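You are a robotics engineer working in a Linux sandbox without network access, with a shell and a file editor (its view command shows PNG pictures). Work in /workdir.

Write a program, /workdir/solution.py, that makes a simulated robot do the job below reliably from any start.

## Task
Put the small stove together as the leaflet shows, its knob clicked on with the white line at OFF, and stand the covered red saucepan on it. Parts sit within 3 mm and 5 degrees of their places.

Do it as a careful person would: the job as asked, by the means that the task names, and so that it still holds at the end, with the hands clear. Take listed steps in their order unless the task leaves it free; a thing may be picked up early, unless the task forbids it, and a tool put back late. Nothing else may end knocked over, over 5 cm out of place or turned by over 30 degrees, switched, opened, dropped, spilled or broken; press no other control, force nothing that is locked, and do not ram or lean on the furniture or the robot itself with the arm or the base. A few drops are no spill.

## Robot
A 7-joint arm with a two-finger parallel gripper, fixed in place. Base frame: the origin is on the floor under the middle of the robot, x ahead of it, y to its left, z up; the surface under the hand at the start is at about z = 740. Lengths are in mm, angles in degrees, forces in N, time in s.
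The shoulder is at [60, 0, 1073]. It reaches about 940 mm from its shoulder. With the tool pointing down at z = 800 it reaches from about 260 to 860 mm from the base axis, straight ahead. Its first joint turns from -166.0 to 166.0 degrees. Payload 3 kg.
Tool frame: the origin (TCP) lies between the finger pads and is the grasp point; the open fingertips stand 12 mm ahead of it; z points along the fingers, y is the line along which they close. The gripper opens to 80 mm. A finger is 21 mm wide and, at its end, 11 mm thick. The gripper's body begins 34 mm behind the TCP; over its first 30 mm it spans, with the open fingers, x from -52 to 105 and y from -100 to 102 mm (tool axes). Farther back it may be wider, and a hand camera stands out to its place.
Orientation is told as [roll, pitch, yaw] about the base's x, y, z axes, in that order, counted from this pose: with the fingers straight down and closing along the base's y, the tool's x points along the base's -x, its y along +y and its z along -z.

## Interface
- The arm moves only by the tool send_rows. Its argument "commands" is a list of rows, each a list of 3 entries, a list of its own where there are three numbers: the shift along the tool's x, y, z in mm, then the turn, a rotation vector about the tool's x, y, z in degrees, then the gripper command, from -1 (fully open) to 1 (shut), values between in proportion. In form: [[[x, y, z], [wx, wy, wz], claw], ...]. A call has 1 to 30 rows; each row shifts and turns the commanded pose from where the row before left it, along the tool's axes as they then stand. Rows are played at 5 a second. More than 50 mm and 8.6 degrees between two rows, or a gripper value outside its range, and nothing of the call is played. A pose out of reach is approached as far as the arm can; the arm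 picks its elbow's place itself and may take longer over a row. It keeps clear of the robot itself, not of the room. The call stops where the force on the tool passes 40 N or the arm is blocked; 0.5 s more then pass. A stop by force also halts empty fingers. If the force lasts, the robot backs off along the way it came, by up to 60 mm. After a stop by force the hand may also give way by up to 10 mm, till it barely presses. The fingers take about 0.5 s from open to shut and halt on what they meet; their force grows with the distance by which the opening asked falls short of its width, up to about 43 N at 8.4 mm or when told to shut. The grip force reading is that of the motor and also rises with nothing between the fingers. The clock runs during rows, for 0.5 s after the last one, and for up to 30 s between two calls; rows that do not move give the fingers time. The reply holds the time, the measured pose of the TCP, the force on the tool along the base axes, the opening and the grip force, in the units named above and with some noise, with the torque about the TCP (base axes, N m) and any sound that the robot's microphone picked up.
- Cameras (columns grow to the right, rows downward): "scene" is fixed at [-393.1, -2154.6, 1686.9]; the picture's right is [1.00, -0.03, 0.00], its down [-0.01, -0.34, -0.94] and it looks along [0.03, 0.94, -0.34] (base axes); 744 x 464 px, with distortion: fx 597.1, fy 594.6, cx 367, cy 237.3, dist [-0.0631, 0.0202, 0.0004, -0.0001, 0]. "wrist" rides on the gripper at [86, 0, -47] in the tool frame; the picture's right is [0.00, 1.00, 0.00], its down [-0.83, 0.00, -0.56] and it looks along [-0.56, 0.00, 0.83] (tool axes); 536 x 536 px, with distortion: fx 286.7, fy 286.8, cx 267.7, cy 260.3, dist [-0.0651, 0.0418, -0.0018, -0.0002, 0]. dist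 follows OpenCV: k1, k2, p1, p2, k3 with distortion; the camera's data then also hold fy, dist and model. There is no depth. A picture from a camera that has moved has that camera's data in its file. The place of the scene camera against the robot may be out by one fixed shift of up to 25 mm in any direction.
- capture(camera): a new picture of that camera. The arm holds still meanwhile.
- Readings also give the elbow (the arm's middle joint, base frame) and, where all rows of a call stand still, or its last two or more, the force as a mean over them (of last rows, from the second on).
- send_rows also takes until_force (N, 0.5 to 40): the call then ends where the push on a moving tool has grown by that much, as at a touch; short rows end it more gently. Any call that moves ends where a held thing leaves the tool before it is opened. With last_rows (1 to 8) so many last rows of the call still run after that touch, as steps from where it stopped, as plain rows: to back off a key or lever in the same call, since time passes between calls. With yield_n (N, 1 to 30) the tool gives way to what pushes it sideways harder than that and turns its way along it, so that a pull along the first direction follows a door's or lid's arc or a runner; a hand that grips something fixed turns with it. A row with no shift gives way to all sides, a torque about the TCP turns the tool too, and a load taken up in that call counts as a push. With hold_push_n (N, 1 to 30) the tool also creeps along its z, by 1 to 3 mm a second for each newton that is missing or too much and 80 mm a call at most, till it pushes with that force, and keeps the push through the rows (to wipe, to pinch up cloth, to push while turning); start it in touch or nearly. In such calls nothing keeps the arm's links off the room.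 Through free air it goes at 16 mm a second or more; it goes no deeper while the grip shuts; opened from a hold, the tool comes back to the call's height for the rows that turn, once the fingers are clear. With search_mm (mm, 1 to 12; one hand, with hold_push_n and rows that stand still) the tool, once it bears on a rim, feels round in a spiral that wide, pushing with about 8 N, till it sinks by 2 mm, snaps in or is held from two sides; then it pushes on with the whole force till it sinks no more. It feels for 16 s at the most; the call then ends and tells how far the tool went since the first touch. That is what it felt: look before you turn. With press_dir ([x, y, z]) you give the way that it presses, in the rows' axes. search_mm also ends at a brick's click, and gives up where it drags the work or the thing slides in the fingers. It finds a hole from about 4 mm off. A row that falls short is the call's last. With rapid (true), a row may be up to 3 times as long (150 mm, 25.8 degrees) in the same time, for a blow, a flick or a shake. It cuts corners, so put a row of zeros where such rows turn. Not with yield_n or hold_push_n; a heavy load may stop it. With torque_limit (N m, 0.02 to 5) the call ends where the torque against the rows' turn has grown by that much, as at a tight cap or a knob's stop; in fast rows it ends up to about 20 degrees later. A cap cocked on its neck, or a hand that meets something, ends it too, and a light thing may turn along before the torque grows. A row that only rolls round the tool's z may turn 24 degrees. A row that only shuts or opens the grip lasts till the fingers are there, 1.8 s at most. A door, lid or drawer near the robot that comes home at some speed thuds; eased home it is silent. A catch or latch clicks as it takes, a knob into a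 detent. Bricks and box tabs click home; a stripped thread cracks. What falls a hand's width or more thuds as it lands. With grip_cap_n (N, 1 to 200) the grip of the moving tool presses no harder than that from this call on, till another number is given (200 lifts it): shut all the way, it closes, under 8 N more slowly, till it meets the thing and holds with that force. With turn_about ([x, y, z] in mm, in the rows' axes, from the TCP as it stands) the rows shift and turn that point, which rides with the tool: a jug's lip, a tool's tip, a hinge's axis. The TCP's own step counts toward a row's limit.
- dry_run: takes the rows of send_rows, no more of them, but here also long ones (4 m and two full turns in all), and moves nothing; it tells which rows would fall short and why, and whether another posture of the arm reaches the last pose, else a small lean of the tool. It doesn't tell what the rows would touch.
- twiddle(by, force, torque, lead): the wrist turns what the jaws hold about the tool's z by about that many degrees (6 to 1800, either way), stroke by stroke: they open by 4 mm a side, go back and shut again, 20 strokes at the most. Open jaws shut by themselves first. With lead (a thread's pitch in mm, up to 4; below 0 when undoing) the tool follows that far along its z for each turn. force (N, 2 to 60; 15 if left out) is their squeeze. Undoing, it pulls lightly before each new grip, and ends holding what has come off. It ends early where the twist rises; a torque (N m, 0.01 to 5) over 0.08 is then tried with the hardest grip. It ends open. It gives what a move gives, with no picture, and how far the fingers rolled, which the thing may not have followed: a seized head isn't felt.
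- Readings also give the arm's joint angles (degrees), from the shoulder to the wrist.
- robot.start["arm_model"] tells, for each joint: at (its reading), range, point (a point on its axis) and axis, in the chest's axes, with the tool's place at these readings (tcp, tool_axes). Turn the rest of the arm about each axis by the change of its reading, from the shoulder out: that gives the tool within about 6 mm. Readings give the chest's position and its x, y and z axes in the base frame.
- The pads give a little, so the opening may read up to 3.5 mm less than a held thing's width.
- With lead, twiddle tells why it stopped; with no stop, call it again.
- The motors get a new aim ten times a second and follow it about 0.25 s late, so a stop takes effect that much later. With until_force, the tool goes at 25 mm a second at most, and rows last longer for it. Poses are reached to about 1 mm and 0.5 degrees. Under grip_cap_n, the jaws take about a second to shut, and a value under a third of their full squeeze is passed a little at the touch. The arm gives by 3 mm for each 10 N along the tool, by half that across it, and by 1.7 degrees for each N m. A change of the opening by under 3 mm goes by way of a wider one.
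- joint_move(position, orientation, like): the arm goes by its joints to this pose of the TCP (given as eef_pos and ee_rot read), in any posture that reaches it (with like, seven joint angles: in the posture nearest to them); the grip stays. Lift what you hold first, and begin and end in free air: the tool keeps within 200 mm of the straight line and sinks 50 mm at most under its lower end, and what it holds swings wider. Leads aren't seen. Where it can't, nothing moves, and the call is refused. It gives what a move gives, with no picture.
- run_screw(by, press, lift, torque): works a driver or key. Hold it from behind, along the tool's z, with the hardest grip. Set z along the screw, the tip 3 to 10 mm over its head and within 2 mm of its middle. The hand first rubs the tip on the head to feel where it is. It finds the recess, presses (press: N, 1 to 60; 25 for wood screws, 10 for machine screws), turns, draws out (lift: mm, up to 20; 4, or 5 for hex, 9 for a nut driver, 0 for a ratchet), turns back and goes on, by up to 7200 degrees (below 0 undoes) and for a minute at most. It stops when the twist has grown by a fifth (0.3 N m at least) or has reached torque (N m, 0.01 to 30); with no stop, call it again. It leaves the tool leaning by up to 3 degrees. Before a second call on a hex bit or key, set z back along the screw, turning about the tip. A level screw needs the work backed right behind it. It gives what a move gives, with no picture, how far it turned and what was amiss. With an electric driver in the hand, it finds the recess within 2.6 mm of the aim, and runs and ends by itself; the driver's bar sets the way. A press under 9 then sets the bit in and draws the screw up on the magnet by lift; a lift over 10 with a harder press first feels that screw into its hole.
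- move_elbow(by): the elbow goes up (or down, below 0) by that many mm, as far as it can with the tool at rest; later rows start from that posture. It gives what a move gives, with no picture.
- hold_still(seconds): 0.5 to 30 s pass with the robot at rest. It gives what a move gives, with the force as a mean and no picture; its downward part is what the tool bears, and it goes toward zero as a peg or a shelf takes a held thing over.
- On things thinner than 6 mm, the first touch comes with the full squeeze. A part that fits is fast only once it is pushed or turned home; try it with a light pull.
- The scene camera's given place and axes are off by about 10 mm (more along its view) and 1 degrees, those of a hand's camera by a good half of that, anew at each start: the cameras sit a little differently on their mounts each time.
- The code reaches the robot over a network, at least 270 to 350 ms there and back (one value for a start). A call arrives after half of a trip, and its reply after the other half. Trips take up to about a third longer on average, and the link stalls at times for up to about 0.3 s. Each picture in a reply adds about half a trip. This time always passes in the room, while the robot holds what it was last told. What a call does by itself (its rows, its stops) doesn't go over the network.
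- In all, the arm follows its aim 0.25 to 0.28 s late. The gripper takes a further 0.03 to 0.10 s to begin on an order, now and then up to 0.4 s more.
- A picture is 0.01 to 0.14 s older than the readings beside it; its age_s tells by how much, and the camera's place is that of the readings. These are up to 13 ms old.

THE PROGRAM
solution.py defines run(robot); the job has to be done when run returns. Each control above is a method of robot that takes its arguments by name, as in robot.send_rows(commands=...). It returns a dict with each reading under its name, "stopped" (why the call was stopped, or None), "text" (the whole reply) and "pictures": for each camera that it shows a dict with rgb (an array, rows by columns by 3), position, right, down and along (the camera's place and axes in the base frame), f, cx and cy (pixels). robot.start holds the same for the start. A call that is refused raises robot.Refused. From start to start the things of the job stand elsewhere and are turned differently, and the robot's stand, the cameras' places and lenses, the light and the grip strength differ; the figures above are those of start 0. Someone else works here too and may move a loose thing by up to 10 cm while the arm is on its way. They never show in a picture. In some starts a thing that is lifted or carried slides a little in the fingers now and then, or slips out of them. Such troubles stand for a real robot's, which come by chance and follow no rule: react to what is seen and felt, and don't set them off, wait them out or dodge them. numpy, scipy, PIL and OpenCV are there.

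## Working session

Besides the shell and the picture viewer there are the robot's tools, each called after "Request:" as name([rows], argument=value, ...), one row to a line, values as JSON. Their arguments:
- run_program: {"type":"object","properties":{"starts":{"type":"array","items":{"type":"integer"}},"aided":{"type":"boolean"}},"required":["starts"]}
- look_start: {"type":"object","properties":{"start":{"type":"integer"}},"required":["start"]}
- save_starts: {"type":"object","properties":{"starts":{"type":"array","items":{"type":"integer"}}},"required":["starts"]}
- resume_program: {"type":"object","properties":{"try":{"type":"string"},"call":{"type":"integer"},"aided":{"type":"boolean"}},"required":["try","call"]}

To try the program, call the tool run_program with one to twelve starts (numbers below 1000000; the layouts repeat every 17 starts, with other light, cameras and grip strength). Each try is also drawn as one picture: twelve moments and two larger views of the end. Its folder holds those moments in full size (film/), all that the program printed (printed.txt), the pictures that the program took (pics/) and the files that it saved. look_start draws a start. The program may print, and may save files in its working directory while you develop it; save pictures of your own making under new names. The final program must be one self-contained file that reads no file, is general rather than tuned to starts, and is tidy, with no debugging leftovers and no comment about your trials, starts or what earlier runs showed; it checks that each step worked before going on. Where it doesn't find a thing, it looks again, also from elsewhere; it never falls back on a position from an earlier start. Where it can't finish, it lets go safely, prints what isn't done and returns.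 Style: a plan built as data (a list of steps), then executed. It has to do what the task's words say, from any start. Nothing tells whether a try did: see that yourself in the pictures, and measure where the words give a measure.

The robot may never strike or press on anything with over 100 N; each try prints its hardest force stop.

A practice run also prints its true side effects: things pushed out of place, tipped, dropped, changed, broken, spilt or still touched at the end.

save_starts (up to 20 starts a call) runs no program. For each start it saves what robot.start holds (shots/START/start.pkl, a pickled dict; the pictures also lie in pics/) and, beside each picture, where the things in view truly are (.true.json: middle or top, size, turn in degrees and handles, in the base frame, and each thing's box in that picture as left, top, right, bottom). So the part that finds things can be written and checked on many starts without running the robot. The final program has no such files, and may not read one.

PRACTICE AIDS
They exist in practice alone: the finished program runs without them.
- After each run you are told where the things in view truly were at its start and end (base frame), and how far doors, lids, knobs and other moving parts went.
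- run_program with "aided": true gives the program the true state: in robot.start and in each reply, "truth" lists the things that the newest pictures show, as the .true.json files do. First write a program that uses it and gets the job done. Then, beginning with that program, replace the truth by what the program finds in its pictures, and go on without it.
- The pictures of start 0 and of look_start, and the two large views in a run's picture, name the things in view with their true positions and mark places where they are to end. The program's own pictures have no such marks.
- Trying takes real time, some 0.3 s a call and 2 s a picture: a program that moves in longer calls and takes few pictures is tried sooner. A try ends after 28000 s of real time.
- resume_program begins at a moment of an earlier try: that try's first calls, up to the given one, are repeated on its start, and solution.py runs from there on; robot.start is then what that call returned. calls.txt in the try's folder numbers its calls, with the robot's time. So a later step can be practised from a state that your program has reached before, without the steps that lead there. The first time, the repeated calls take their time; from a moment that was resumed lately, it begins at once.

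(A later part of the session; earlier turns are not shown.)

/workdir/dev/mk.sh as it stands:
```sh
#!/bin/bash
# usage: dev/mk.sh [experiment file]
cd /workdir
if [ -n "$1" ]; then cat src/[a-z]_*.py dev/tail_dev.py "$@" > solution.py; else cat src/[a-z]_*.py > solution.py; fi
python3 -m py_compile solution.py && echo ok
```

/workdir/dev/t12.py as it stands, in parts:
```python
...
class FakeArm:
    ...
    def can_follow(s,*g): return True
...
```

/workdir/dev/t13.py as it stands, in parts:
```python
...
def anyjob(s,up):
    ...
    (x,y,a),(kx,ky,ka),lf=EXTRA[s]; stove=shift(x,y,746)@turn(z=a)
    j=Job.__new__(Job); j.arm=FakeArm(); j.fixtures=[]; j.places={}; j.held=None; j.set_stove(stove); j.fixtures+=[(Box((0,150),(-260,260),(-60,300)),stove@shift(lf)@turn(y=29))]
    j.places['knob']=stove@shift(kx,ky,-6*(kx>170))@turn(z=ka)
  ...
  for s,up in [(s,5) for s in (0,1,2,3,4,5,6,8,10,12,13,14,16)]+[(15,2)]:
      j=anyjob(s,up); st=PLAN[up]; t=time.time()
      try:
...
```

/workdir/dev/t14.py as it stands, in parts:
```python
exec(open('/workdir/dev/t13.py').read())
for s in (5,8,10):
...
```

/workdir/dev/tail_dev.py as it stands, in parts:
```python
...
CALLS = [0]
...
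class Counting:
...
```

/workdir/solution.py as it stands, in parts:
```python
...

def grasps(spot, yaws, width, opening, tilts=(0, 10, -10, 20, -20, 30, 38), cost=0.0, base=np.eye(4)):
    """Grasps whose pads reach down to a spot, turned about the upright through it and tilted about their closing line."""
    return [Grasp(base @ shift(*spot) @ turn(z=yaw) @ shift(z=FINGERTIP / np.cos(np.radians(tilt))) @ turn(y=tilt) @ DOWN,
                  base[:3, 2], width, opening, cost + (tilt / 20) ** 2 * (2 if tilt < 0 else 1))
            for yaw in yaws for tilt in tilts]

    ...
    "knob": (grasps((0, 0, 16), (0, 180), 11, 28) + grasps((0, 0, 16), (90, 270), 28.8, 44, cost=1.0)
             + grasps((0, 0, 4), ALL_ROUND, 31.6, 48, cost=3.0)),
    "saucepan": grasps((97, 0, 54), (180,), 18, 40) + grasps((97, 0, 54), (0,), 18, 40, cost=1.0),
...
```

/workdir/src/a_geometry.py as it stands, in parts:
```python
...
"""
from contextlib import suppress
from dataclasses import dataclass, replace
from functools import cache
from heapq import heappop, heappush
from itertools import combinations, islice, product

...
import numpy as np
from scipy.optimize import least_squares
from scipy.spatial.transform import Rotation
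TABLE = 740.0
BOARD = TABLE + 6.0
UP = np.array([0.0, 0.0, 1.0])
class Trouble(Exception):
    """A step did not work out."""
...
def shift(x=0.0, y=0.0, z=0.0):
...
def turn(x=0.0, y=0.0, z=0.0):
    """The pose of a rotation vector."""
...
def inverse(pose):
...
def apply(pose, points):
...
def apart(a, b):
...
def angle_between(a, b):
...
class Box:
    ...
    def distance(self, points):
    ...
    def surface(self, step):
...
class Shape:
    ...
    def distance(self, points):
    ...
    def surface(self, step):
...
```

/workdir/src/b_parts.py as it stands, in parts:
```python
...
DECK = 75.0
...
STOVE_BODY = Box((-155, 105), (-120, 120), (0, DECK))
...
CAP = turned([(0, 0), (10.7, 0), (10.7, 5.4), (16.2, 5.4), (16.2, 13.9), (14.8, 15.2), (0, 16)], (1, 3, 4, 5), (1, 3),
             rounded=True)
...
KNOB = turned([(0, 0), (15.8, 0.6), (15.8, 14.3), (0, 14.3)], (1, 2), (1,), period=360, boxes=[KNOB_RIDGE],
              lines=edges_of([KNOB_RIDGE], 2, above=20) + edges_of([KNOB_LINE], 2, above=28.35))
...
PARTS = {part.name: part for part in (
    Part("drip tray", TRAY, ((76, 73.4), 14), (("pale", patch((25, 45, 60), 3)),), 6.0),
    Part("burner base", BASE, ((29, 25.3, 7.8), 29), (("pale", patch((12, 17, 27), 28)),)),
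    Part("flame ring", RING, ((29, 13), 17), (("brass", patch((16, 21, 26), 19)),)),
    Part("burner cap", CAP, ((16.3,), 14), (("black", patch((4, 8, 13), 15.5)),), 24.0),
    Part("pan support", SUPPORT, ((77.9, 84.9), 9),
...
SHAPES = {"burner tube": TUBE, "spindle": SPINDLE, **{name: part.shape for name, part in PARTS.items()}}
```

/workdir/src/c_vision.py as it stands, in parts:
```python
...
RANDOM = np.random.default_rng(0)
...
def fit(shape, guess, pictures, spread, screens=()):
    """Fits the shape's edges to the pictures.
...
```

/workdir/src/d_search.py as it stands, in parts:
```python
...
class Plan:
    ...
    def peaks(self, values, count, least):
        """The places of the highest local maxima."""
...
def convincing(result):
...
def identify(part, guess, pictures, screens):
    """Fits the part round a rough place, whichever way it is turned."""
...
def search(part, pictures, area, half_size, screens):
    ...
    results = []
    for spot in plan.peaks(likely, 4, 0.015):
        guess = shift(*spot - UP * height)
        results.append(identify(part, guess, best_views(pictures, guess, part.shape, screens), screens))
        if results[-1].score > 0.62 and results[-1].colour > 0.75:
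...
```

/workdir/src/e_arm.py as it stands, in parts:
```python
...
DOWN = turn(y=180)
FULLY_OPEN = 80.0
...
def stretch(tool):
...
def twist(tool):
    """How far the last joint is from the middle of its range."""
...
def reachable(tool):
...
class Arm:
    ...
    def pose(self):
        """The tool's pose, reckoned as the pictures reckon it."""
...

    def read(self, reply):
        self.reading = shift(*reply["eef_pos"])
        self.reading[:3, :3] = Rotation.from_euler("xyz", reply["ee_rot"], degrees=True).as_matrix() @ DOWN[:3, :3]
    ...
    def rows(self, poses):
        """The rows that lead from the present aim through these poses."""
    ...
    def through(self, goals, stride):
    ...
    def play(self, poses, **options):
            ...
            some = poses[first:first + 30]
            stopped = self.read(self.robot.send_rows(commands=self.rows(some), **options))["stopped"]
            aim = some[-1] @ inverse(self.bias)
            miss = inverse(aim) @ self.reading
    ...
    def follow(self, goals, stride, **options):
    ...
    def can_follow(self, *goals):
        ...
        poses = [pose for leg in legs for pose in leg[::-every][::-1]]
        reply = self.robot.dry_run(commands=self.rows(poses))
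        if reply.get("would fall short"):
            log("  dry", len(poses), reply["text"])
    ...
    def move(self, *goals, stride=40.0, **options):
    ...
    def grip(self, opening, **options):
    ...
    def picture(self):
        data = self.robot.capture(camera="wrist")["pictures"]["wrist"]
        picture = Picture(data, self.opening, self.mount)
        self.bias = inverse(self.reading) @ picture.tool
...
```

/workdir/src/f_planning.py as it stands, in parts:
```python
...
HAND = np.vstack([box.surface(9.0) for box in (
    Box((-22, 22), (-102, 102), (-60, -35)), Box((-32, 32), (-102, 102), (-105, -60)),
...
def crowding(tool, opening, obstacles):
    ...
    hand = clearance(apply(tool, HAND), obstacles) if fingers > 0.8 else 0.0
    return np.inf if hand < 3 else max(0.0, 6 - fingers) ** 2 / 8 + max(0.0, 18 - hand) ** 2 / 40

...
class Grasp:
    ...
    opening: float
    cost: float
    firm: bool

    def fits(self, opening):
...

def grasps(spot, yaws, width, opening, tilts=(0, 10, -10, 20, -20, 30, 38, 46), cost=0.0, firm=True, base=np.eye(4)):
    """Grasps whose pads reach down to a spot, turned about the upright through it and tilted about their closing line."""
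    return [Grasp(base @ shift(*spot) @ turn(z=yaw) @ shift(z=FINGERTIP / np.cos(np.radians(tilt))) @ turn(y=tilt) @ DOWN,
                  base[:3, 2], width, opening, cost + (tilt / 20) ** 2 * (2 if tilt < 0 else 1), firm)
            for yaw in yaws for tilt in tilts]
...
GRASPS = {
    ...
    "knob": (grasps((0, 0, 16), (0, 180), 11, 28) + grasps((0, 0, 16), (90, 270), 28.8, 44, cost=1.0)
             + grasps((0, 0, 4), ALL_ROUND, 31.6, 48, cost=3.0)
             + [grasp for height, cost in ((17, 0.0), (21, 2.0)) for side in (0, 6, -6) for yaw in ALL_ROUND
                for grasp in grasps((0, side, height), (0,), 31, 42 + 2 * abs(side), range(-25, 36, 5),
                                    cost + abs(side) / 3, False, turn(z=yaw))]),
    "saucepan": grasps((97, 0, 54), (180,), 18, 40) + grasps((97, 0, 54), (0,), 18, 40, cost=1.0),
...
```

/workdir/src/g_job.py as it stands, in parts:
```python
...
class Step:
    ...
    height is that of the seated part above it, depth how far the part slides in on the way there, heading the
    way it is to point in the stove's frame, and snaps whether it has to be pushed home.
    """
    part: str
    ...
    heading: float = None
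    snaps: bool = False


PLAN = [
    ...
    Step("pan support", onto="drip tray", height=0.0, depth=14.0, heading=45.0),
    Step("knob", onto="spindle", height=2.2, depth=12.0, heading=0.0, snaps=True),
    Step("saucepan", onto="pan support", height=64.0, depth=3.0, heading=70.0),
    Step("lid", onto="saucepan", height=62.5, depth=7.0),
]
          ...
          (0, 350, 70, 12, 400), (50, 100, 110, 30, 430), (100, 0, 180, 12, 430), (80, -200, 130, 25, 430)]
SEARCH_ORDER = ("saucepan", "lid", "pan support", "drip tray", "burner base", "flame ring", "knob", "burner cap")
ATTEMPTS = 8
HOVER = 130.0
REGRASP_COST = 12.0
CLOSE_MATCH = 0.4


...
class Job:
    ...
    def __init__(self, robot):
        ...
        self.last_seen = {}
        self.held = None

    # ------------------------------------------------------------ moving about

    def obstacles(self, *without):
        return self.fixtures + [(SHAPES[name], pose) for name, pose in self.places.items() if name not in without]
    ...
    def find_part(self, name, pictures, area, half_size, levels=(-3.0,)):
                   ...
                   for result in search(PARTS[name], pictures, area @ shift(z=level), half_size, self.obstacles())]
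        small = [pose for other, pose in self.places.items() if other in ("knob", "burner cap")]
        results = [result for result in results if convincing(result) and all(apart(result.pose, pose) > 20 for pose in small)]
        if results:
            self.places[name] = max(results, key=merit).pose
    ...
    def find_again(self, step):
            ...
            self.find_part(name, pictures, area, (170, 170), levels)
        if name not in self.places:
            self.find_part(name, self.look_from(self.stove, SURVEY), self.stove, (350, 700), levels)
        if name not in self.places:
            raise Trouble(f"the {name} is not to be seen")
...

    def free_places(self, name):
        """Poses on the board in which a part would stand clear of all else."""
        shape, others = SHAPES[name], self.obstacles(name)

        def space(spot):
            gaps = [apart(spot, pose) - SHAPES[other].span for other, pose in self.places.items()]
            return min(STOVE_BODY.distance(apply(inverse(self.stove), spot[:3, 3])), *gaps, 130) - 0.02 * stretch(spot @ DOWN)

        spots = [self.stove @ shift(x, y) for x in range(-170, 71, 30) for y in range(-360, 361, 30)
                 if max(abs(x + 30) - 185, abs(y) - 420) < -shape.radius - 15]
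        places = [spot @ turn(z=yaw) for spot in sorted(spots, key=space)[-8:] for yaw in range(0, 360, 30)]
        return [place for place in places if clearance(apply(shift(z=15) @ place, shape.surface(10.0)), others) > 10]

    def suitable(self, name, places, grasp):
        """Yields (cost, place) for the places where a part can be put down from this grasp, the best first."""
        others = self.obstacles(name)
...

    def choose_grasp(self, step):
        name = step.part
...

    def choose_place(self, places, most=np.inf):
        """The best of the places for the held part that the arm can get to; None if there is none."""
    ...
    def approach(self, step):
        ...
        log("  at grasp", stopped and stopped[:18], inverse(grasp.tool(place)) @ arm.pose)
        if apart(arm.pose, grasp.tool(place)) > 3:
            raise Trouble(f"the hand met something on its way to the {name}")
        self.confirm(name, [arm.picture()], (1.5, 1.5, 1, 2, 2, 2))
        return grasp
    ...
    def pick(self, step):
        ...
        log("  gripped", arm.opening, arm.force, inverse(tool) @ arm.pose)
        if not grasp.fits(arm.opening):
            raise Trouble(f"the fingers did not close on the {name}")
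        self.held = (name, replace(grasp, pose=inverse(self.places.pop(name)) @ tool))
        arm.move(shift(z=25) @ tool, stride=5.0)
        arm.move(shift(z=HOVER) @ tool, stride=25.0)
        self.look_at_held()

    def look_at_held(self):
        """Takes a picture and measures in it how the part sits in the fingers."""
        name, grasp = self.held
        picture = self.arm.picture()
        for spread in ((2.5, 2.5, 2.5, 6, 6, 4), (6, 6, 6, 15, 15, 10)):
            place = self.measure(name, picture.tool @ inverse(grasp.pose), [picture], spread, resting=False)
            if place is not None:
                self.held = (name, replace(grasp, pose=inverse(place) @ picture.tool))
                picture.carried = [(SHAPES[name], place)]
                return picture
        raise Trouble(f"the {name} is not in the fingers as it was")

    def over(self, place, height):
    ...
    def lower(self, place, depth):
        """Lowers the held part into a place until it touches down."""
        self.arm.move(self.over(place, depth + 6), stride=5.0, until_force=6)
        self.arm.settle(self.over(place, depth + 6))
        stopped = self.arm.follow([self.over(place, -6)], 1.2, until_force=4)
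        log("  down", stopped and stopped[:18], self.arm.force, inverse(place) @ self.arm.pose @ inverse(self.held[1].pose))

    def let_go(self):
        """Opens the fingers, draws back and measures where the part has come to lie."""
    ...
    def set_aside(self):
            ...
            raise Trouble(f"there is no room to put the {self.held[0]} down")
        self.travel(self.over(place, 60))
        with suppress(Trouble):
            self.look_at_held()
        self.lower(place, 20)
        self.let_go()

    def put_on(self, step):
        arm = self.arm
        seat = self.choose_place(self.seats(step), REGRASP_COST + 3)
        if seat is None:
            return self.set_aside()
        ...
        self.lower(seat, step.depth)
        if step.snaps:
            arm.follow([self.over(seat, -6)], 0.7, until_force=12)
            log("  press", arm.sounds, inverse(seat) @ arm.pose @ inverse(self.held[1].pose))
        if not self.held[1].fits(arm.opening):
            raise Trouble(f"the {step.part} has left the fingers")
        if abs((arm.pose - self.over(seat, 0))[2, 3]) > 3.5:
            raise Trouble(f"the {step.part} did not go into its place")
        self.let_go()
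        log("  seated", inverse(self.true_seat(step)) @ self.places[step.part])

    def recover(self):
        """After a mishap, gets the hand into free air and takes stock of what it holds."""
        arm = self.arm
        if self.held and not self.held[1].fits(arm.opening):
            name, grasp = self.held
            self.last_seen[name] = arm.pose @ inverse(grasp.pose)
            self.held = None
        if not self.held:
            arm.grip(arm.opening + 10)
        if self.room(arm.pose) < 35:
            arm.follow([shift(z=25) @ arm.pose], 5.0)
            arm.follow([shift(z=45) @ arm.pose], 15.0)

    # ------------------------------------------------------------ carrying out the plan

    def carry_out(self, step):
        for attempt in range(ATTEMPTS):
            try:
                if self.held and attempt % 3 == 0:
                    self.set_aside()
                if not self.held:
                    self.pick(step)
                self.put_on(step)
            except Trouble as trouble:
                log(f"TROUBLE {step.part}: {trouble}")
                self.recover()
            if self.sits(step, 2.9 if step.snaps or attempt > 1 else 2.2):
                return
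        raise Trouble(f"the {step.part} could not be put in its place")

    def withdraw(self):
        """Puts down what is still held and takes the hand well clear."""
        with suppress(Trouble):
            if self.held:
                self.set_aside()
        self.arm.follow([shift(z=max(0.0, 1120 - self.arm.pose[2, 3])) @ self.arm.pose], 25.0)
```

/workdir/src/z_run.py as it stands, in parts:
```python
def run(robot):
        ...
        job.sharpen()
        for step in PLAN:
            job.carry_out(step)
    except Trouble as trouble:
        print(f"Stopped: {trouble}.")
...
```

View /workdir/pics/a.png

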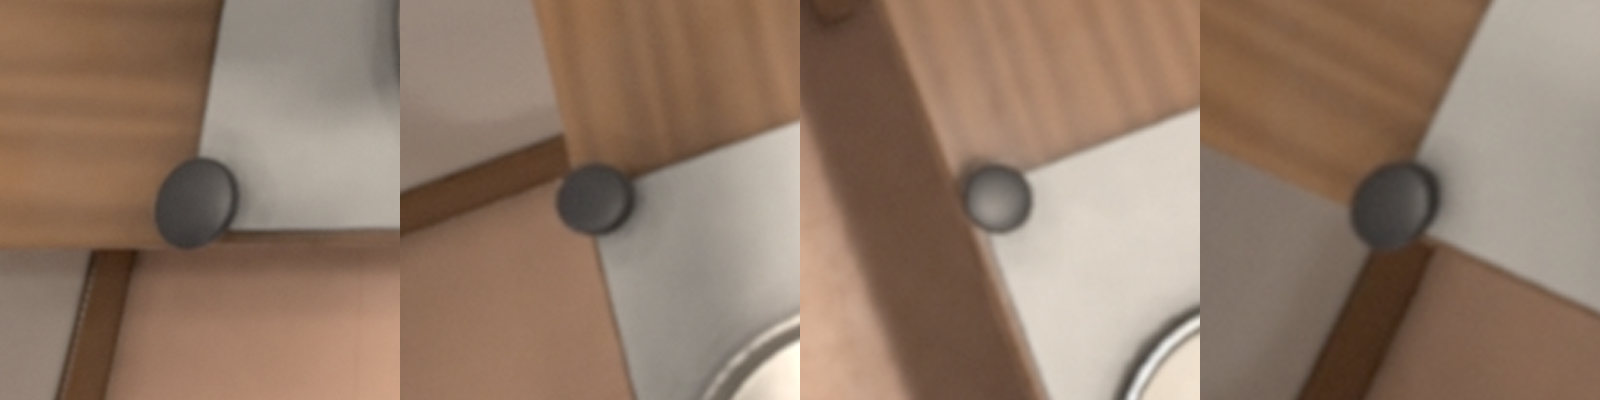

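```bash
cd /workdir; python3 - <<'E'
import re
def sub(path, pairs):
    s=open(path).read()
    for a,b in pairs:
        assert s.count(a)==1,(path,a,s.count(a))
        s=s.replace(a,b)
    open(path,'w').write(s)
sub('src/a_geometry.py',[("from contextlib import suppress\n","from collections import Counter\nfrom contextlib import suppress\nfrom copy import copy\n"),
 ("from itertools import combinations, islice, product","from itertools import chain, combinations, islice, product, takewhile"),
 ("from scipy.optimize import least_squares","from scipy.optimize import differential_evolution, least_squares")])
sub('src/d_search.py',[('''    for spot in plan.peaks(likely, 4, 0.015):
        guess = shift(*spot - UP * height)
''','''    for spot in plan.peaks(likely, 5, 0.015):
        guess = shift(*spot - UP * height)
        if any(shape in (KNOB, CAP) and apart(guess, pose) < 20 for shape, pose in screens):
            continue
''')])
sub('src/f_planning.py',[('''max(0.0, 18 - hand) ** 2 / 40''','''max(0.0, 60 / hand - 3)'''),
('''             + grasps((0, 0, 4), ALL_ROUND, 31.6, 48, cost=3.0)
             + [grasp for height, cost in ((17, 0.0), (21, 2.0)) for side in (0, 6, -6) for yaw in ALL_ROUND
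                for grasp in grasps((0, side, height), (0,), 31, 42 + 2 * abs(side), range(-25, 36, 5),
                                    cost + abs(side) / 3, False, turn(z=yaw))]),''','''             + grasps((0, 0, 4), ALL_ROUND, 31.6, 48, cost=3.0)),'''),
('''    cost: float
    firm: bool
''','''    cost: float
    firm: bool = True
'''),
('''cost=0.0, firm=True, base''','''cost=0.0, base'''),
('''(2 if tilt < 0 else 1), firm)''','''(2 if tilt < 0 else 1))'''),
])
open('src/f_planning.py','a').write('''
# The width of each small part, and the lowest and highest that the pads may reach down to on it.
PINCHES = {"burner base": (58, 15, 24), "flame ring": (58, 7, 11), "burner cap": (32.4, 6, 10), "knob": (31, 16, 21)}


def way_room(grasp, place, obstacles):
    """The least free space round the hand on its way out of a grasp."""
    return min(clearance(apply(grasp.tool(place, back), HAND), obstacles) for back in (0, 15, 50))


def pinch(name, place, obstacles, reach):
    """The grasp of a small part, however far off centre and askew, that leaves the hand most room."""
    width, lowest, highest = PINCHES[name]
    bounds = np.array([(-200, 200), (-30, 52), (-10, 10), (-7, 7), (-7, 7), (lowest, highest)])

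    def grasp_of(yaw, tilt, roll, along, across, height):
        base = turn(z=yaw) @ shift(along, across, height) @ turn(x=roll)
        grasp, = grasps((0, 0, 0), (0,), width, min(FULLY_OPEN, width + 11 + 2 * abs(across)), (tilt,), base=base)
        return replace(grasp, way_out=place[2, :3], firm=False)

    def tightness(x):
        grasp = grasp_of(*x)
        tool = grasp.tool(place)
        room = min(14.0, 3 * (reach - stretch(tool)), 155 - twist(tool))
        if room > -20:
            fingers = clearance(apply(tool, finger_points(round(grasp.opening))), obstacles)
            room = min(room, 3 * fingers, way_room(grasp, place, obstacles))
        return np.sum(np.square(np.array([*x[1:5], x[5] - lowest]) / [40, 7, 6, 6, 5])) - room

    return grasp_of(*differential_evolution(tightness, bounds, popsize=14, maxiter=35, polish=False, seed=RANDOM).x)
''')
sub('src/e_arm.py',[('''            stopped = self.read(self.robot.send_rows(commands=self.rows(some), **options))["stopped"]
''','''            stopped = self.read(self.call("send_rows", commands=self.rows(some), **options))["stopped"]
'''),
('''        reply = self.robot.dry_run(commands=self.rows(poses))
''','''        reply = self.call("dry_run", commands=self.rows(poses))
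'''),
('''        data = self.robot.capture(camera="wrist")["pictures"]["wrist"]
''','''        data = self.call("capture", camera="wrist")["pictures"]["wrist"]
'''),
('''    def read(self, reply):
''','''    def call(self, control, **arguments):
        try:
            return getattr(self.robot, control)(**arguments)
        except self.robot.Refused as refusal:
            raise Trouble(f"the robot refused: {refusal}") from refusal

    def read(self, reply):
''')])
sub('src/g_job.py',[
('''        small = [pose for other, pose in self.places.items() if other in ("knob", "burner cap")]
        results = [result for result in results if convincing(result) and all(apart(result.pose, pose) > 20 for pose in small)]
''','''        results = [result for result in results if convincing(result)]
'''),
('''    way it is to point in the stove's frame, and snaps whether it has to be pushed home.
''','''    way it is to point in the stove's frame, snaps whether it has to be pushed home, and inspect whether all that
    is built is looked over afterwards.
'''),
('''    snaps: bool = False
''','''    snaps: bool = False
    inspect: bool = False
'''),
('heading=0.0, snaps=True)','heading=0.0, snaps=True, inspect=True)'),
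('height=62.5, depth=7.0)','height=62.5, depth=7.0, inspect=True)'),
('''SEARCH_ORDER =''','''CLOSE_SURVEY = [(x, y, towards, tilt, 340) for x, towards, tilt, ys in (
    (-120, 150, 10, (-500, -250, 0, 250, 500)), (150, 10, 15, (500, 250, 0, -250, -500))) for y in ys]
SEARCH_ORDER ='''),
('''REGRASP_COST = 12.0
''','''REGRASP_COST = 12.0
PINCH_COST = 16.0
'''),
('''        self.held = None

    # ------------------------------------------------------------ moving about''','''        self.held = None
        self.snapped = set()
        self.failed_grasps = []

    # ------------------------------------------------------------ moving about'''),
('''        if name not in self.places:
            self.find_part(name, self.look_from(self.stove, SURVEY), self.stove, (350, 700), levels)
''','''        for views in (CLOSE_SURVEY, SURVEY):
            if name not in self.places:
                self.find_part(name, self.look_from(self.stove, views), self.stove, (350, 700), levels)
'''),
])
s=open('src/g_job.py').read()
a=s.index('    def free_places'); b=s.index('    def suitable')
s=s[:a]+'''    def free_places(self, name):
        """Poses in which a part would stand clear of all else: on the board or, if it is small, on the stove's deck."""
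        shape, others = SHAPES[name], self.obstacles(name)

        def space(spot):
            gaps = [apart(spot, pose) - SHAPES[other].span for other, pose in self.places.items()]
            return min(STOVE_BODY.distance(apply(inverse(self.stove), spot[:3, 3])), *gaps, 130) - 0.02 * stretch(spot @ DOWN)

        spots = [self.stove @ shift(x, y) for x in range(-170, 71, 30) for y in range(-360, 361, 30)
                 if max(abs(x + 30) - 185, abs(y) - 420) < -shape.radius - 15]
        spots = sorted(spots, key=space)[-6:] + [self.stove @ shift(-122, y, DECK) for y in (20, 85) if name in PINCHES]
        places = [spot @ turn(z=yaw) for spot in spots for yaw in range(0, 360, 30)]
        return [place for place in places if clearance(apply(shift(z=15) @ place, shape.surface(10.0)), others) > 10]

'''+s[b:]
a=s.index('    def choose_grasp'); b=s.index('    def choose_place')
s=s[:a]+'''    def grasp_options(self, step):
        """Yields (cost, grasp) for the ways to take hold of the step's part, the best first."""
        name = step.part
        place, others, seats = self.places[name], self.obstacles(name), self.seats(step)

        def own_cost(grasp):
            tool = grasp.tool(place)
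            failures = sum(apart(tool, failed) < 15 and angle_between(tool, failed) < 25 for failed in self.failed_grasps)
            return grasp.cost + strain(tool) + 4 * failures

        def room_cost(grasp):
            return crowding(grasp.tool(place), grasp.opening, others)

        def way_cost(grasp):
            return 0.0 if reachable(grasp.tool(place, HOVER)) and way_room(grasp, place, others) > 3 else np.inf

        def seat_cost(grasp):
            return min(REGRASP_COST, next(self.suitable(name, seats, grasp), [np.inf])[0])

        firm = ranked(GRASPS[name], own_cost, room_cost, way_cost, seat_cost)
        yield from islice(takewhile(lambda option: option[0] < PINCH_COST, firm), 20)
        for reach in (708, 708, 695) if name in PINCHES else ():
            grasp = pinch(name, place, others, reach)
            if (cost := own_cost(grasp) + room_cost(grasp) + way_cost(grasp)) < np.inf:
                yield PINCH_COST + cost, grasp
        yield from islice(firm, 10)

    def choose_grasp(self, step):
        place = self.places[step.part]
        for cost, grasp in self.grasp_options(step):
            if self.arm.can_follow(grasp.tool(place, HOVER), grasp.tool(place)):
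                log("grasp", step.part, round(cost, 2), place @ grasp.pose @ DOWN, grasp.width, grasp.firm)
                return grasp
        raise Trouble(f"the hand cannot get at the {step.part}")

    def gets_shut_in(self, step):
        """Whether the parts of the earlier steps, once built up, leave the hand too little room at this one."""
        later = copy(self)
        later.places = {**self.places, **{other.part: self.true_seat(other) for other in PLAN[:PLAN.index(step)]}}
        cost = next(later.grasp_options(step), [np.inf])[0]
        return cost > PINCH_COST and next(self.grasp_options(step), [np.inf])[0] < cost - 2

'''+s[b:]
a=s.index('    def recover')
s=s[:a]+'''    def recover(self):
        """After a mishap, gets the hand into free air and takes stock of what it holds."""
        arm = self.arm
        if self.held and not self.held[1].fits(arm.opening):
            name, grasp = self.held
            self.last_seen[name] = arm.pose @ inverse(grasp.pose)
            self.held = None
        if not self.held:
            arm.grip(arm.opening + 10)
        if self.room(arm.pose) < 35:
            if arm.follow([shift(z=25) @ arm.pose], 5.0, until_force=15) and self.held:
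                with suppress(Trouble):
                    self.let_go()
            arm.follow([shift(z=45) @ arm.pose], 15.0)

    # ------------------------------------------------------------ carrying out the plan

    def on_burner(self, name):
        return name in self.places and np.hypot(*(self.places[name] - self.stove)[:2, 3]) < 40

    def inspect(self):
        """Looks over what is built, from three sides."""
        built = [step.part for step in PLAN if self.on_burner(step.part) or step.part in self.snapped]
        if self.held or not built:
            return
        self.arm.grip(FULLY_OPEN)
        top = max(self.places[name][2, 3] + SHAPES[name].top for name in built)
        pictures = self.look_from(shift(z=top - BOARD - 30) @ self.stove,
                                  [(-40, -25, towards, 38, 240) for towards in (100, 20, -70)])
        for name in reversed(built):
            shape, screens = SHAPES[name], self.obstacles(name)
            results = [fit(shape, self.places[name], pictures, spread, screens)
                       for spread in ((1, 1, 1, 1, 1, 2), (4, 4, 4, 6, 6, 8))]
            result = results[1] if results[1].score > results[0].score + 0.1 else results[0]
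            log("  inspect", name, *results, inverse(self.places[name]) @ result.pose)
            if result.points > 120 and result.score > CLOSE_MATCH:
                self.places[name] = result.pose
            elif result.points > 120 and result.score < 0.25 and name not in self.snapped:
                self.lose(name)

    def fetch_out(self, step):
        """Moves the step's part to a free place."""
        if not self.held:
            self.pick(step)
        self.set_aside()

    def advance(self, step, tries):
        """Makes one try at the step, or first takes off a part that covers its place."""
        covers = [other for other in PLAN[PLAN.index(step) + 1:] if self.on_burner(other.part) and not step.snaps]
        if self.held and (self.held[0] != step.part or tries % 3 == 0):
            self.set_aside()
        elif covers:
            self.fetch_out(covers[-1])
        else:
            if not self.held:
                self.pick(step)
            self.put_on(step)
            if step.inspect:
                self.inspect()

    def attempt(self, action, *arguments):
        """Runs the action and tidies up after a mishap.  Returns whether it went through."""
        try:
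            action(*arguments)
            return True
        except Trouble as trouble:
            log(f"TROUBLE {trouble}")
            with suppress(Trouble):
                self.recover()
                self.inspect()
            return False

    def carry_out(self, plan):
        """Always works at the first step that is not done."""
        for step in plan:
            if step.part in PINCHES and step.part in self.places and self.gets_shut_in(step):
                any(self.attempt(self.fetch_out, step) for _ in range(3))
        tries, done = Counter(), set()
        while True:
            done = {step for step in plan if self.sits(step, 2.2 if step not in done and tries[step] < 3 else 2.9)}
            step = next((step for step in plan if step not in done and step.part not in self.snapped), None)
            if step is None:
                return
            if tries[step] == ATTEMPTS:
                raise Trouble(f"the {step.part} could not be put in its place")
            tries[step] += 1
            log("STEP", step.part, tries[step])
            self.attempt(self.advance, step, tries[step])

    def withdraw(self):
        """Puts down what is still held and takes the hand well clear."""
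        if self.held:
            self.attempt(self.set_aside)
        with suppress(Trouble):
            if self.held:
                self.arm.follow([shift(z=TABLE - self.arm.pose[2, 3]) @ self.arm.pose], 4.0, until_force=4)
                self.let_go()
        with suppress(Trouble):
            self.arm.follow([shift(z=max(0.0, 1120 - self.arm.pose[2, 3])) @ self.arm.pose], 25.0)
'''
open('src/g_job.py','w').write(s)
sub('src/z_run.py',[('''        for step in PLAN:
            job.carry_out(step)
''','''        job.carry_out(PLAN)
''')])
sub('src/g_job.py',[
('''        seat = self.choose_place(self.seats(step), REGRASP_COST + 3)
''','''        seat = self.choose_place(self.seats(step), PINCH_COST) if self.held[1].firm else None
'''),
('''        if apart(arm.pose, grasp.tool(place)) > 3:
            raise''','''        if apart(arm.pose, grasp.tool(place)) > 3:
            self.failed_grasps.append(grasp.tool(place))
            raise'''),
('''        if not grasp.fits(arm.opening):
            raise Trouble(f"the fingers did not''','''        if not grasp.fits(arm.opening):
            self.failed_grasps.append(tool)
            raise Trouble(f"the fingers did not'''),
('''        self.arm.move(self.over(place, depth + 6), stride=5.0, until_force=6)
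        self.arm.settle''','''        self.arm.move(self.over(place, depth + 6), stride=5.0, until_force=6)
        self.look_at_held()
        self.arm.settle'''),
('''        if step.snaps:
            arm.follow([self.over(seat, -6)], 0.7, until_force=12)
            log("  press", arm.sounds, inverse(seat) @ arm.pose @ inverse(self.held[1].pose))
        if not self.held[1].fits(arm.opening):
            raise Trouble(f"the {step.part} has left the fingers")
        if abs((arm.pose - self.over(seat, 0))[2, 3]) > 3.5:
            raise Trouble(f"the {step.part} did not go into its place")
''','''        if step.snaps:
            self.press_home(seat)
        elif not self.held[1].fits(arm.opening):
            raise Trouble(f"the {step.part} has left the fingers")
        elif abs((arm.pose - self.over(seat, 0))[2, 3]) > 3.5:
            raise Trouble(f"the {step.part} did not go into its place")
'''),
('''    def let_go(self):''','''    def press_home(self, seat):
        """Pushes the held part down, harder each time, until it is heard to click."""
        name, arm = self.held[0], self.arm
        for _ in range(2):
            arm.follow([self.over(seat, -8)], 0.7, until_force=10)
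            log("  press", arm.sounds, arm.force, inverse(seat) @ arm.pose @ inverse(self.held[1].pose))
            if "snap" in arm.sounds or "click" in arm.sounds:
                return self.snapped.add(name)
        raise Trouble(f"the {name} did not click on")

    def let_go(self):'''),
('''        self.travel(self.over(place, 60))
        with suppress(Trouble):
            self.look_at_held()
        self.lower(place, 20)
''','''        self.travel(self.over(place, 60))
        self.lower(place, 20)
'''),
('''        for spread in ((2.5, 2.5, 2.5, 6, 6, 4), (6, 6, 6, 15, 15, 10)):
            place = self.measure(name, picture.tool @ inverse(grasp.pose), [picture], spread, resting=False)
            if place is not None:
                self.held = (name, replace(grasp, pose=inverse(place) @ picture.tool))
                picture.carried = [(SHAPES[name], place)]
                return picture
        raise Trouble(f"the {name} is not in the fingers as it was")
''','''        guess = picture.tool @ inverse(grasp.pose)
        if not grasp.firm:
            guess = identify(PARTS[name], guess, [picture], ()).pose
        for spread in ((2.5, 2.5, 2.5, 6, 6, 4), (6, 6, 6, 15, 15, 10)):
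            place = self.measure(name, guess, [picture], spread, resting=False)
            if place is not None:
                self.held = (name, replace(grasp, pose=inverse(place) @ picture.tool))
                picture.carried = [(SHAPES[name], place)]
                return picture
        if strict:
            raise Trouble(f"the {name} is not in the fingers as it was")
        return picture
'''),
('''    def look_at_held(self):
        """Takes a picture and measures in it how the part sits in the fingers."""''','''    def look_at_held(self, strict=True):
        """Takes a picture and measures in it how the part sits in the fingers.  If strict, it has to show there."""'''),
('''        self.look_at_held()
        self.arm.settle''','''        self.look_at_held(strict=False)
        self.arm.settle'''),
])
E
cat > dev/full.py <<'E'
_lines = []
def log(*words):
    line = f"#{CALLS[0]} " + " ".join(map(_fmt, words)); _lines.append(line)
    open("log.txt", "w").write("\n".join(_lines) + "\n")
    if words and str(words[0]).startswith("TROUBLE"): print(line[:130])
_run = run
def run(robot):
    _run(Counting(robot)); print("cpu", round(time.process_time()))
E
sed -i "s/j.held=None; j.set_stove/j.held=None; j.failed_grasps=[]; j.set_stove/" dev/t12.py dev/t13.py
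python3 - <<'E'
s=open('/workdir/dev/t13.py').read()
s=s.replace("j=anyjob(s,up); st=PLAN[up]; t=time.time()","j=anyjob(s,0); st=PLAN[up]; t=time.time(); early=j.gets_shut_in(st); j=anyjob(s,0 if early else up); print('early' if early else '     ',end=' ')")
open('/workdir/dev/t13.py','w').write(s)
E
OPENBLAS_NUM_THREADS=1 timeout 560 python3 -u dev/t13.py
```

```text
      0 cost 19.3 firm False w31 open 42.8139591451197 tilt 28 z 30 hand 14.1 fing 14.3 stretch 630 twist 67  49s
early 1 cost 5.04 firm True w11 open 28 tilt 20 z 29 hand 9.9 fing 14.8 stretch 656 twist 144  19s
      2 cost 9.08 firm True w31.6 open 48 tilt 38 z 19 hand 13.0 fing 3.5 stretch 540 twist 6  2s
      3 cost 14.42 firm True w31.6 open 48 tilt 46 z 21 hand 7.8 fing 5.3 stretch 682 twist 65  1s
      4 cost 11.79 firm True w31.6 open 48 tilt 46 z 21 hand 11.8 fing 4.3 stretch 663 twist 55  1s
      5 cost 25.46 firm False w31 open 52.72622642827501 tilt 14 z 32 hand 5.9 fing 15.0 stretch 706 twist 68  53s
      6 cost 18.93 firm False w31 open 42.296181162875534 tilt 13 z 31 hand 14.0 fing 16.0 stretch 703 twist 72  54s
early 8 cost 23.99 firm False w31 open 42.44277958858433 tilt 16 z 33 hand 6.7 fing 18.2 stretch 706 twist 68  42s
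early 10 cost 20.27 firm False w31 open 44.09958711910906 tilt 20 z 34 hand 12.0 fing 15.2 stretch 704 twist 57  65s
      12 cost 9.18 firm True w31.6 open 48 tilt 38 z 19 hand 17.2 fing 3.3 stretch 586 twist 38  2s
early 13 cost 4.07 firm True w28.8 open 44 tilt 30 z 30 hand 15.9 fing 13.1 stretch 546 twist 23  11s
      14 cost 6.82 firm True w28.8 open 44 tilt 20 z 29 hand 9.9 fing 13.9 stretch 677 twist 70  1s
      16 cost 19.38 firm False w31 open 42.88536389577042 tilt 18 z 31 hand 12.4 fing 15.9 stretch 674 twist 135  42s
      15 cost 10.9 firm True w58 open 78 tilt 46 z 25 hand 8.9 fing 9.4 stretch 707 twist 121  0s
```

```bash
cd /workdir; dev/mk.sh dev/full.py
```

```text
ok
```

Request:
run_program(starts=[2,7,10], aided=true)

```text
start 2: the program ran to its end; ended at 731 s after 430 calls; force stops 0; side effects: none; picture: runs/018_start2/film.png
truly, at the start (base frame, mm): small steel stove middle [303.0, 385.0, 794.0], turned -45.0 degrees; drip tray middle [6.0, 517.0, 753.0], turned 30.0 degrees; burner base middle [690.0, 178.0, 759.0], turned 28.0 degrees; brass flame ring middle [667.0, 281.0, 755.0], turned 62.0 degrees; burner cap middle [288.0, 609.0, 754.0], turned -136.0 degrees; small pan support middle [140.0, 752.0, 777.0], turned -54.0 degrees; red saucepan middle [432.0, 136.0, 787.0], turned -45.0 degrees; red saucepan lid middle [513.0, 296.0, 764.0], turned 135.0 degrees; stove knob middle [197.0, 525.0, 760.0], turned -83.0 degrees; white work board middle [293.0, 389.0, 743.0], turned -45.0 degrees; leaflet middle [518.0, 642.0, 873.0], turned -47.0 degrees
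truly, at the end (base frame, mm): small steel stove middle [303.0, 385.0, 794.0], turned -45.0 degrees; drip tray middle [314.0, 410.0, 828.0], turned 31.0 degrees; burner base middle [314.0, 410.0, 840.0], turned 72.0 degrees; brass flame ring middle [313.0, 410.0, 859.0], turned 106.0 degrees; small pan support middle [315.0, 410.0, 853.0], turned -45.0 degrees; red saucepan middle [291.0, 462.0, 926.0], turned 115.0 degrees; red saucepan lid middle [315.0, 411.0, 967.0], turned 75.0 degrees; stove knob middle [285.0, 265.0, 837.0], turned -46.0 degrees; white work board middle [293.0, 389.0, 743.0], turned -45.0 degrees
#156 TROUBLE the hand met something on its way to the burner cap
#318 TROUBLE the hand met something on its way to the lid
#343 TROUBLE the hand met something on its way to the lid
The stove is put together and the covered saucepan stands on it.
cpu 116

start 7: the program ran to its end; ended at 23 s after 14 calls; force stops 0; side effects: none; picture: runs/018_start7/film.png
truly, at the start (base frame, mm): small steel stove middle [592.0, -42.0, 794.0], turned -90.0 degrees; drip tray middle [506.0, 196.0, 753.0], turned 90.0 degrees; burner base middle [755.0, -468.0, 758.0], turned -60.0 degrees; brass flame ring middle [671.0, -441.0, 756.0], turned 6.0 degrees; small pan support middle [599.0, 403.0, 777.0], turned 78.0 degrees; red saucepan middle [525.0, -309.0, 787.0], turned -94.0 degrees; red saucepan lid middle [677.0, -254.0, 764.0], turned 90.0 degrees; stove knob middle [624.0, 239.0, 760.0], turned -164.0 degrees; white work board middle [587.0, -32.0, 743.0], turned -90.0 degrees
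truly, at the end (base frame, mm): small steel stove middle [592.0, -42.0, 794.0], turned -90.0 degrees; drip tray middle [506.0, 196.0, 753.0], turned 90.0 degrees; burner base middle [755.0, -468.0, 758.0], turned -60.0 degrees; brass flame ring middle [671.0, -441.0, 756.0], turned 6.0 degrees; small pan support middle [599.0, 403.0, 777.0], turned 78.0 degrees; red saucepan middle [525.0, -309.0, 787.0], turned -94.0 degrees; red saucepan lid middle [677.0, -254.0, 764.0], turned 90.0 degrees
Stopped: the arm fell short of a pose.
Not in place: drip tray, burner base, flame ring, burner cap, pan support, knob, saucepan, lid.
cpu 3

start 10: the program ran to its end; ended at 937 s after 458 calls; force stops 0; side effects: none; picture: runs/018_start10/film.png
truly, at the start (base frame, mm): small steel stove middle [409.0, 421.0, 794.0], turned -45.0 degrees; drip tray middle [168.0, 511.0, 753.0], turned 45.0 degrees; burner base middle [741.0, 136.0, 755.0], turned 85.0 degrees; brass flame ring middle [824.0, 252.0, 754.0], turned -91.0 degrees; small pan support middle [223.0, 752.0, 778.0], turned -175.0 degrees; red saucepan middle [538.0, 172.0, 787.0], turned -45.0 degrees; red saucepan lid middle [619.0, 331.0, 764.0], turned 135.0 degrees; stove knob middle [496.0, 568.0, 760.0], turned 22.0 degrees; white work board middle [399.0, 424.0, 743.0], turned -45.0 degrees
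truly, at the end (base frame, mm): small steel stove middle [410.0, 421.0, 794.0], turned -45.0 degrees; drip tray middle [421.0, 445.0, 828.0], turned 28.0 degrees; burner base middle [420.0, 445.0, 840.0], turned 130.0 degrees; brass flame ring middle [420.0, 445.0, 859.0], turned 119.0 degrees; burner cap middle [420.0, 445.0, 871.0], turned 109.0 degrees; small pan support middle [420.0, 447.0, 853.0], turned 135.0 degrees; red saucepan middle [538.0, 172.0, 787.0], turned -45.0 degrees; red saucepan lid middle [619.0, 331.0, 764.0], turned 135.0 degrees; stove knob middle [256.0, 472.0, 760.0], turned 89.0 degrees; white work board middle [399.0, 424.0, 743.0], turned -45.0 degrees
#154 TROUBLE the burner cap is not where it was
#219 TROUBLE the arm was stopped: stopped in row 8: the held thing left the tool; the commanded pose is now the measured one
#313 TROUBLE the knob lies otherwise than it seemed
#351 TROUBLE the knob did not click on
#366 TROUBLE the knob did not click on
#380 TROUBLE the knob did not click on
#413 TROUBLE the arm was stopped: stopped in row 17: the held thing left the tool; the commanded pose is now the measured one
#444 TROUBLE the knob is not where it was
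Stopped: the knob could not be put in its place.
Not in place: knob, saucepan, lid.
cpu 270
```

```bash
cd /workdir; grep -v settle runs/018_start2/log.txt | cut -c1-130 | sed -n '1,400p' | grep -v "measure" ; echo; cat runs/018_start7/log.txt; tail -5 runs/018_start7/calls.txt | cut -c1-250
```

```text
#35 found saucepan [s0.80 c0.84 n1103] (-109.3 -220.1 0.6|0.2 -0.1 -90.0)
#35 found lid [s0.85 c0.91 n471] (60.7 -221.9 -0.6|0.0 -0.2 -44.9)
#35 found pan support [s0.62 c0.73 n1881] (116.4 364.5 -1.2|-1.2 3.1 35.6)
#35 found drip tray [s0.68 c0.99 n1203] (-142.7 292.8 -0.3|0.1 0.2 -44.9)
#35 found burner base [s0.71 c0.93 n548] (103.0 -426.5 -1.2|11.7 4.9 -44.7)
#35 found flame ring [s0.56 c0.96 n417] (156.9 -340.2 -0.3|-4.7 14.7 -44.6)
#35 found knob [s0.72 c0.88 n272] (-2.4 164.1 0.5|1.4 -1.1 -35.1)
#35 found burner cap [s0.91 c0.96 n107] (121.0 158.5 -0.3|-5.3 2.6 -44.9)
#53 sharpen [0.4 -0.1] [s0.69 c0.00 n216] (0.1 -0.0 0.2|-0.0 -0.0 -0.0)
#53 STEP drip tray 1
#54 grasp drip tray 1.52 (-50.8 468.4 764.9|-12.4 -27.0 127.7) 2.6 True
#62   at grasp None (-1.2 -0.6 -0.4|-0.1 0.0 -0.0)
#64   gripped 2.0 [-0.1 1.0 0.3] (0.1 -0.1 0.1|-0.0 -0.1 0.0)
#74   target burner tube [s0.64 c0.00 n182] (-0.3 -0.1 0.1|-0.0 -0.0 -0.0)
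#77   down stopped in row 25: [-0.8 0.5 0.6] (-0.5 -0.5 -0.4|0.0 0.0 -0.0)
#84   seated (-0.2 -0.5 0.1|-0.0 -0.0 -45.0)
#84 STEP burner base 1
#85 grasp burner base 0.0 (693.5 177.1 771.2|12.5 3.4 59.8) 58 True
#93   at grasp None (0.0 -0.5 -0.4|0.2 0.0 0.2)
#95   gripped 56.6 [0.5 0.5 -0.4] (0.2 0.1 -0.1|-0.0 0.1 -0.4)
#105   target burner tube [s0.50 c0.00 n361] (-0.0 -0.2 0.2|-0.0 -0.0 0.0)
#108   down stopped in row 23: [-0.2 0.3 1.4] (-0.2 -0.6 0.0|-0.0 -0.1 0.3)
#115   seated (-0.2 -0.6 0.0|-0.0 -0.0 0.3)
#115 STEP flame ring 1
#116 grasp flame ring 0.25 (670.5 283.7 764.5|-2.8 15.5 59.7) 58 True
#124   at grasp None (0.7 -0.9 0.2|-0.2 0.2 -0.2)
#126   gripped 56.0 [0.5 0.2 -0.6] (0.0 0.1 0.1|-0.1 0.0 0.0)
#136   target burner base [s0.66 c0.00 n717] (-0.0 -0.2 0.0|-0.1 -0.0 0.0)
#140   down stopped in row 12: [-0.5 0.0 0.0] (-0.2 0.7 -0.3|0.2 0.0 0.0)
#147   seated (0.4 -0.3 0.0|-0.0 0.0 0.0)
#147 STEP burner cap 1
#148 grasp burner cap 3.77 (289.4 610.4 765.1|-2.1 7.3 139.8) 32.4 True
#156   at grasp stopped in row 4:  (0.5 -0.2 -20.7|-0.1 0.1 -0.0)
#156 TROUBLE the hand met something on its way to the burner cap
#169   inspect flame ring [s0.61 c0.00 n589] [s0.62 c0.00 n590] (0.2 0.1 -0.7|-0.2 0.2 0.0)
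#169   inspect burner base [s0.74 c0.00 n268] [s0.74 c0.00 n268] (0.6 0.0 -0.4|-0.3 0.4 0.0)
#169   inspect drip tray [s0.62 c0.00 n1012] [s0.62 c0.00 n1012] (0.3 0.4 -0.7|0.0 -0.0 -0.0)
#169 STEP burner cap 2
#170 grasp burner cap 4.23 (288.6 609.1 767.7|-13.1 28.1 48.8) 32.4 True
#180   at grasp None (0.6 -0.0 -0.3|0.0 -0.2 0.1)
#182   gripped 30.7 [-0.7 0.1 0.5] (0.1 -0.1 0.0|-0.1 -0.1 0.0)
#192   target flame ring [s0.70 c0.00 n425] (-0.5 0.4 0.1|0.0 -0.0 0.0)
#196   down stopped in row 11: [-0.4 -0.2 -0.5] (0.3 0.0 2.1|0.1 -0.0 0.1)
#203   seated (-0.2 0.4 -0.6|0.0 0.0 15.1)
#203 STEP pan support 1
#204 grasp pan support 0.05 (133.5 709.5 810.3|-2.5 2.6 80.5) 4.4 True
#213   at grasp None (0.1 0.1 0.8|-0.2 -0.1 0.1)
#215   gripped 4.5 [-0.1 0.4 -0.1] (0.1 0.2 0.0|0.4 -0.2 0.0)
#225   target drip tray [s0.44 c0.00 n597] (-0.3 -0.0 0.3|-0.1 -0.1 -0.0)
#228   down stopped in row 19: [-1.1 0.0 -3.1] (0.0 -1.0 0.1|0.1 0.0 -0.1)
#235   seated (-0.3 -1.5 -0.4|-0.0 -0.0 -0.1)
#235 STEP knob 1
#236 grasp knob 9.73 (197.8 524.7 765.7|-45.4 14.6 133.2) 31.6 True
#244   at grasp None (0.2 -0.6 0.5|0.0 0.1 -0.2)
#246   gripped 30.3 [0.2 -0.1 0.5] (0.1 0.1 0.0|-0.0 -0.0 0.0)
#256   target spindle [s0.80 c0.00 n168] (-0.3 -0.2 0.1|0.0 -0.0 0.0)
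#259   down stopped in row 17: [0.0 1.8 -3.1] (-0.8 0.1 -0.2|-0.1 -0.0 -0.2)
#260   press snap [0.5 1.3 0.4] (-0.8 0.2 -0.2|-0.3 0.1 -0.1)
#267   seated (0.0 0.0 -0.1|0.0 0.0 1.9)
#277   inspect knob [s0.70 c0.00 n334] [s0.71 c0.00 n334] (0.3 -0.0 -0.5|0.0 -0.0 -1.9)
#277   inspect pan support [s0.70 c0.00 n2006] [s0.70 c0.00 n2002] (0.1 -0.3 -0.4|-0.1 -0.1 -0.1)
#277   inspect burner cap [s0.87 c0.00 n157] [s0.88 c0.00 n158] (0.1 -0.2 0.6|-0.2 0.2 0.0)
#277   inspect flame ring [s0.58 c0.00 n412] [s0.58 c0.00 n408] (-0.4 -0.1 -0.3|-0.2 0.1 0.0)
#277   inspect burner base [s0.69 c0.00 n194] [s0.69 c0.00 n195] (-0.2 -0.0 -0.1|-0.2 0.0 0.0)
#277   inspect drip tray [s0.72 c0.00 n955] [s0.72 c0.00 n954] (0.1 -0.1 0.1|0.2 -0.1 -0.0)
#277 STEP saucepan 1
#278 grasp saucepan 1.31 (461.6 108.7 812.5|0.2 -0.1 -45.1) 18 True
#286   at grasp None (0.6 0.1 0.4|-0.1 0.0 0.1)
#288   gripped 17.8 [-0.1 -0.3 0.1] (0.2 0.1 -0.1|-0.0 -0.0 0.0)
#299   target pan support [s0.01 c0.00 n188] (0.2 0.2 0.0|-0.0 0.0 0.2)
#302   down stopped in row 10: [0.7 0.2 -3.1] (-0.0 -0.5 2.6|-0.1 -0.2 -0.3)
#309   seated (0.2 -1.4 0.7|-0.0 -0.0 0.2)
#309 STEP lid 1
#310 grasp lid 0.02 (514.9 296.3 780.4|-0.1 -0.2 100.0) 25.2 True
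#318   at grasp None (0.2 -2.9 -3.0|0.3 -0.3 0.0)
#318 TROUBLE the hand met something on its way to the lid
#331   inspect saucepan [s0.73 c0.00 n1129] [s0.73 c0.00 n1129] (0.6 0.5 -0.8|-0.3 0.2 -0.7)
#331   inspect knob [s0.69 c0.00 n267] [s0.70 c0.00 n268] (0.2 -0.2 -0.2|0.1 -0.0 0.2)
#331   inspect pan support [s0.61 c0.00 n1057] [s0.61 c0.00 n1032] (0.3 -0.2 0.0|-0.1 -0.4 0.1)
#331   inspect burner cap [s0.00 c0.00 n0] [s0.00 c0.00 n0] (-0.0 0.0 -0.0|-0.0 -0.0 0.0)
#331   inspect flame ring [s0.00 c0.00 n0] [s0.00 c0.00 n0] (-0.0 -0.0 0.0|0.0 -0.0 -0.0)
#331   inspect burner base [s0.42 c0.00 n18] [s0.00 c0.00 n0] (-0.1 -0.0 -0.1|0.0 -0.1 -0.0)
#331   inspect drip tray [s0.66 c0.00 n602] [s0.66 c0.00 n601] (0.3 0.3 0.1|0.4 -0.4 -0.0)
#331 STEP lid 2
#332 grasp lid 0.05 (514.3 296.1 781.2|-0.0 -0.0 130.0) 25.2 True
#343   at grasp None (0.0 -1.6 -2.6|0.2 -0.0 0.1)
#343 TROUBLE the hand met something on its way to the lid
#356   inspect saucepan [s0.76 c0.00 n1127] [s0.75 c0.00 n1127] (1.1 1.3 0.2|-0.0 0.0 -0.8)
#356   inspect knob [s0.69 c0.00 n270] [s0.69 c0.00 n270] (0.0 0.1 0.3|-0.1 -0.0 -0.6)
#356   inspect pan support [s0.63 c0.00 n1116] [s0.63 c0.00 n1115] (0.0 0.1 0.3|-0.0 0.0 0.0)
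#356   inspect burner cap [s0.00 c0.00 n0] [s0.00 c0.00 n0] (-0.0 0.0 -0.0|-0.0 -0.0 0.0)
#356   inspect flame ring [s0.00 c0.00 n0] [s0.00 c0.00 n0] (-0.0 -0.0 0.0|0.0 -0.0 -0.0)
#356   inspect burner base [s0.44 c0.00 n29] [s0.55 c0.00 n26] (-0.9 -1.3 -2.0|1.0 -1.3 -0.0)
#356   inspect drip tray [s0.66 c0.00 n607] [s0.67 c0.00 n601] (-0.0 -0.0 0.3|-0.0 -0.3 -0.0)
#356 STEP saucepan 2
#357 grasp saucepan 1.0 (274.4 500.7 951.0|-0.4 -0.2 113.6) 18 True
#365   at grasp None (-0.1 0.3 -0.7|0.1 -0.1 -0.2)
#367   gripped 18.1 [-0.3 -0.4 0.9] (0.1 0.1 -0.2|-0.0 0.0 -0.0)
#377   target pan support [s0.01 c0.00 n140] (0.2 0.2 0.0|-0.0 0.0 0.0)
#381   down stopped in row 9:  [1.4 0.2 -1.4] (-0.4 -0.3 2.0|-0.2 0.1 0.1)
#388   seated (-0.5 -1.9 0.6|-0.0 -0.0 0.5)
#388 STEP lid 3
#389 grasp lid 0.15 (514.1 296.1 780.8|0.0 -0.0 160.0) 25.2 True
#397   at grasp None (-0.7 -0.0 0.5|0.0 0.1 -0.1)
#399   gripped 24.6 [0.3 0.6 0.3] (0.0 0.1 0.0|0.0 -0.0 -0.0)
#409   target saucepan [s0.74 c0.00 n349] (0.3 -0.0 0.1|-0.3 -0.1 -0.0)
#412   down stopped in row 13: [-0.1 0.2 -0.1] (-1.5 -0.2 1.2|0.2 0.1 0.1)
#419   seated (1.2 0.1 0.3|0.0 0.0 -104.9)
#429   inspect lid [s0.77 c0.00 n515] [s0.78 c0.00 n515] (-0.2 0.2 -0.3|0.3 -0.1 0.0)
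#429   inspect saucepan [s0.66 c0.00 n227] [s0.53 c0.00 n489] (-0.5 0.6 -0.8|0.3 0.5 -0.3)
#429   inspect knob [s0.71 c0.00 n250] [s0.72 c0.00 n249] (-0.2 -0.2 -0.5|-0.2 -0.1 -0.7)
#429   inspect pan support [s0.63 c0.00 n915] [s0.62 c0.00 n860] (-0.1 0.1 -0.7|0.3 0.1 -0.0)
#429   inspect burner cap [s0.00 c0.00 n0] [s0.00 c0.00 n0] (-0.0 0.0 -0.0|-0.0 -0.0 0.0)
#429   inspect flame ring [s0.00 c0.00 n0] [s0.00 c0.00 n0] (-0.0 -0.0 0.0|0.0 -0.0 -0.0)
#429   inspect burner base [s0.00 c0.00 n0] [s0.00 c0.00 n0] (-0.0 0.0 0.0|-0.0 0.0 0.0)
#429   inspect drip tray [s0.65 c0.00 n582] [s0.65 c0.00 n582] (-0.0 0.1 0.1|0.3 -0.2 -0.0)

10 16.5 s send_rows
11 16.8 s capture
12 19.2 s dry_run
13 21.7 s send_rows
14 22.8 s send_rowscat: runs/018_start7/log.txt: No such file or directory
```

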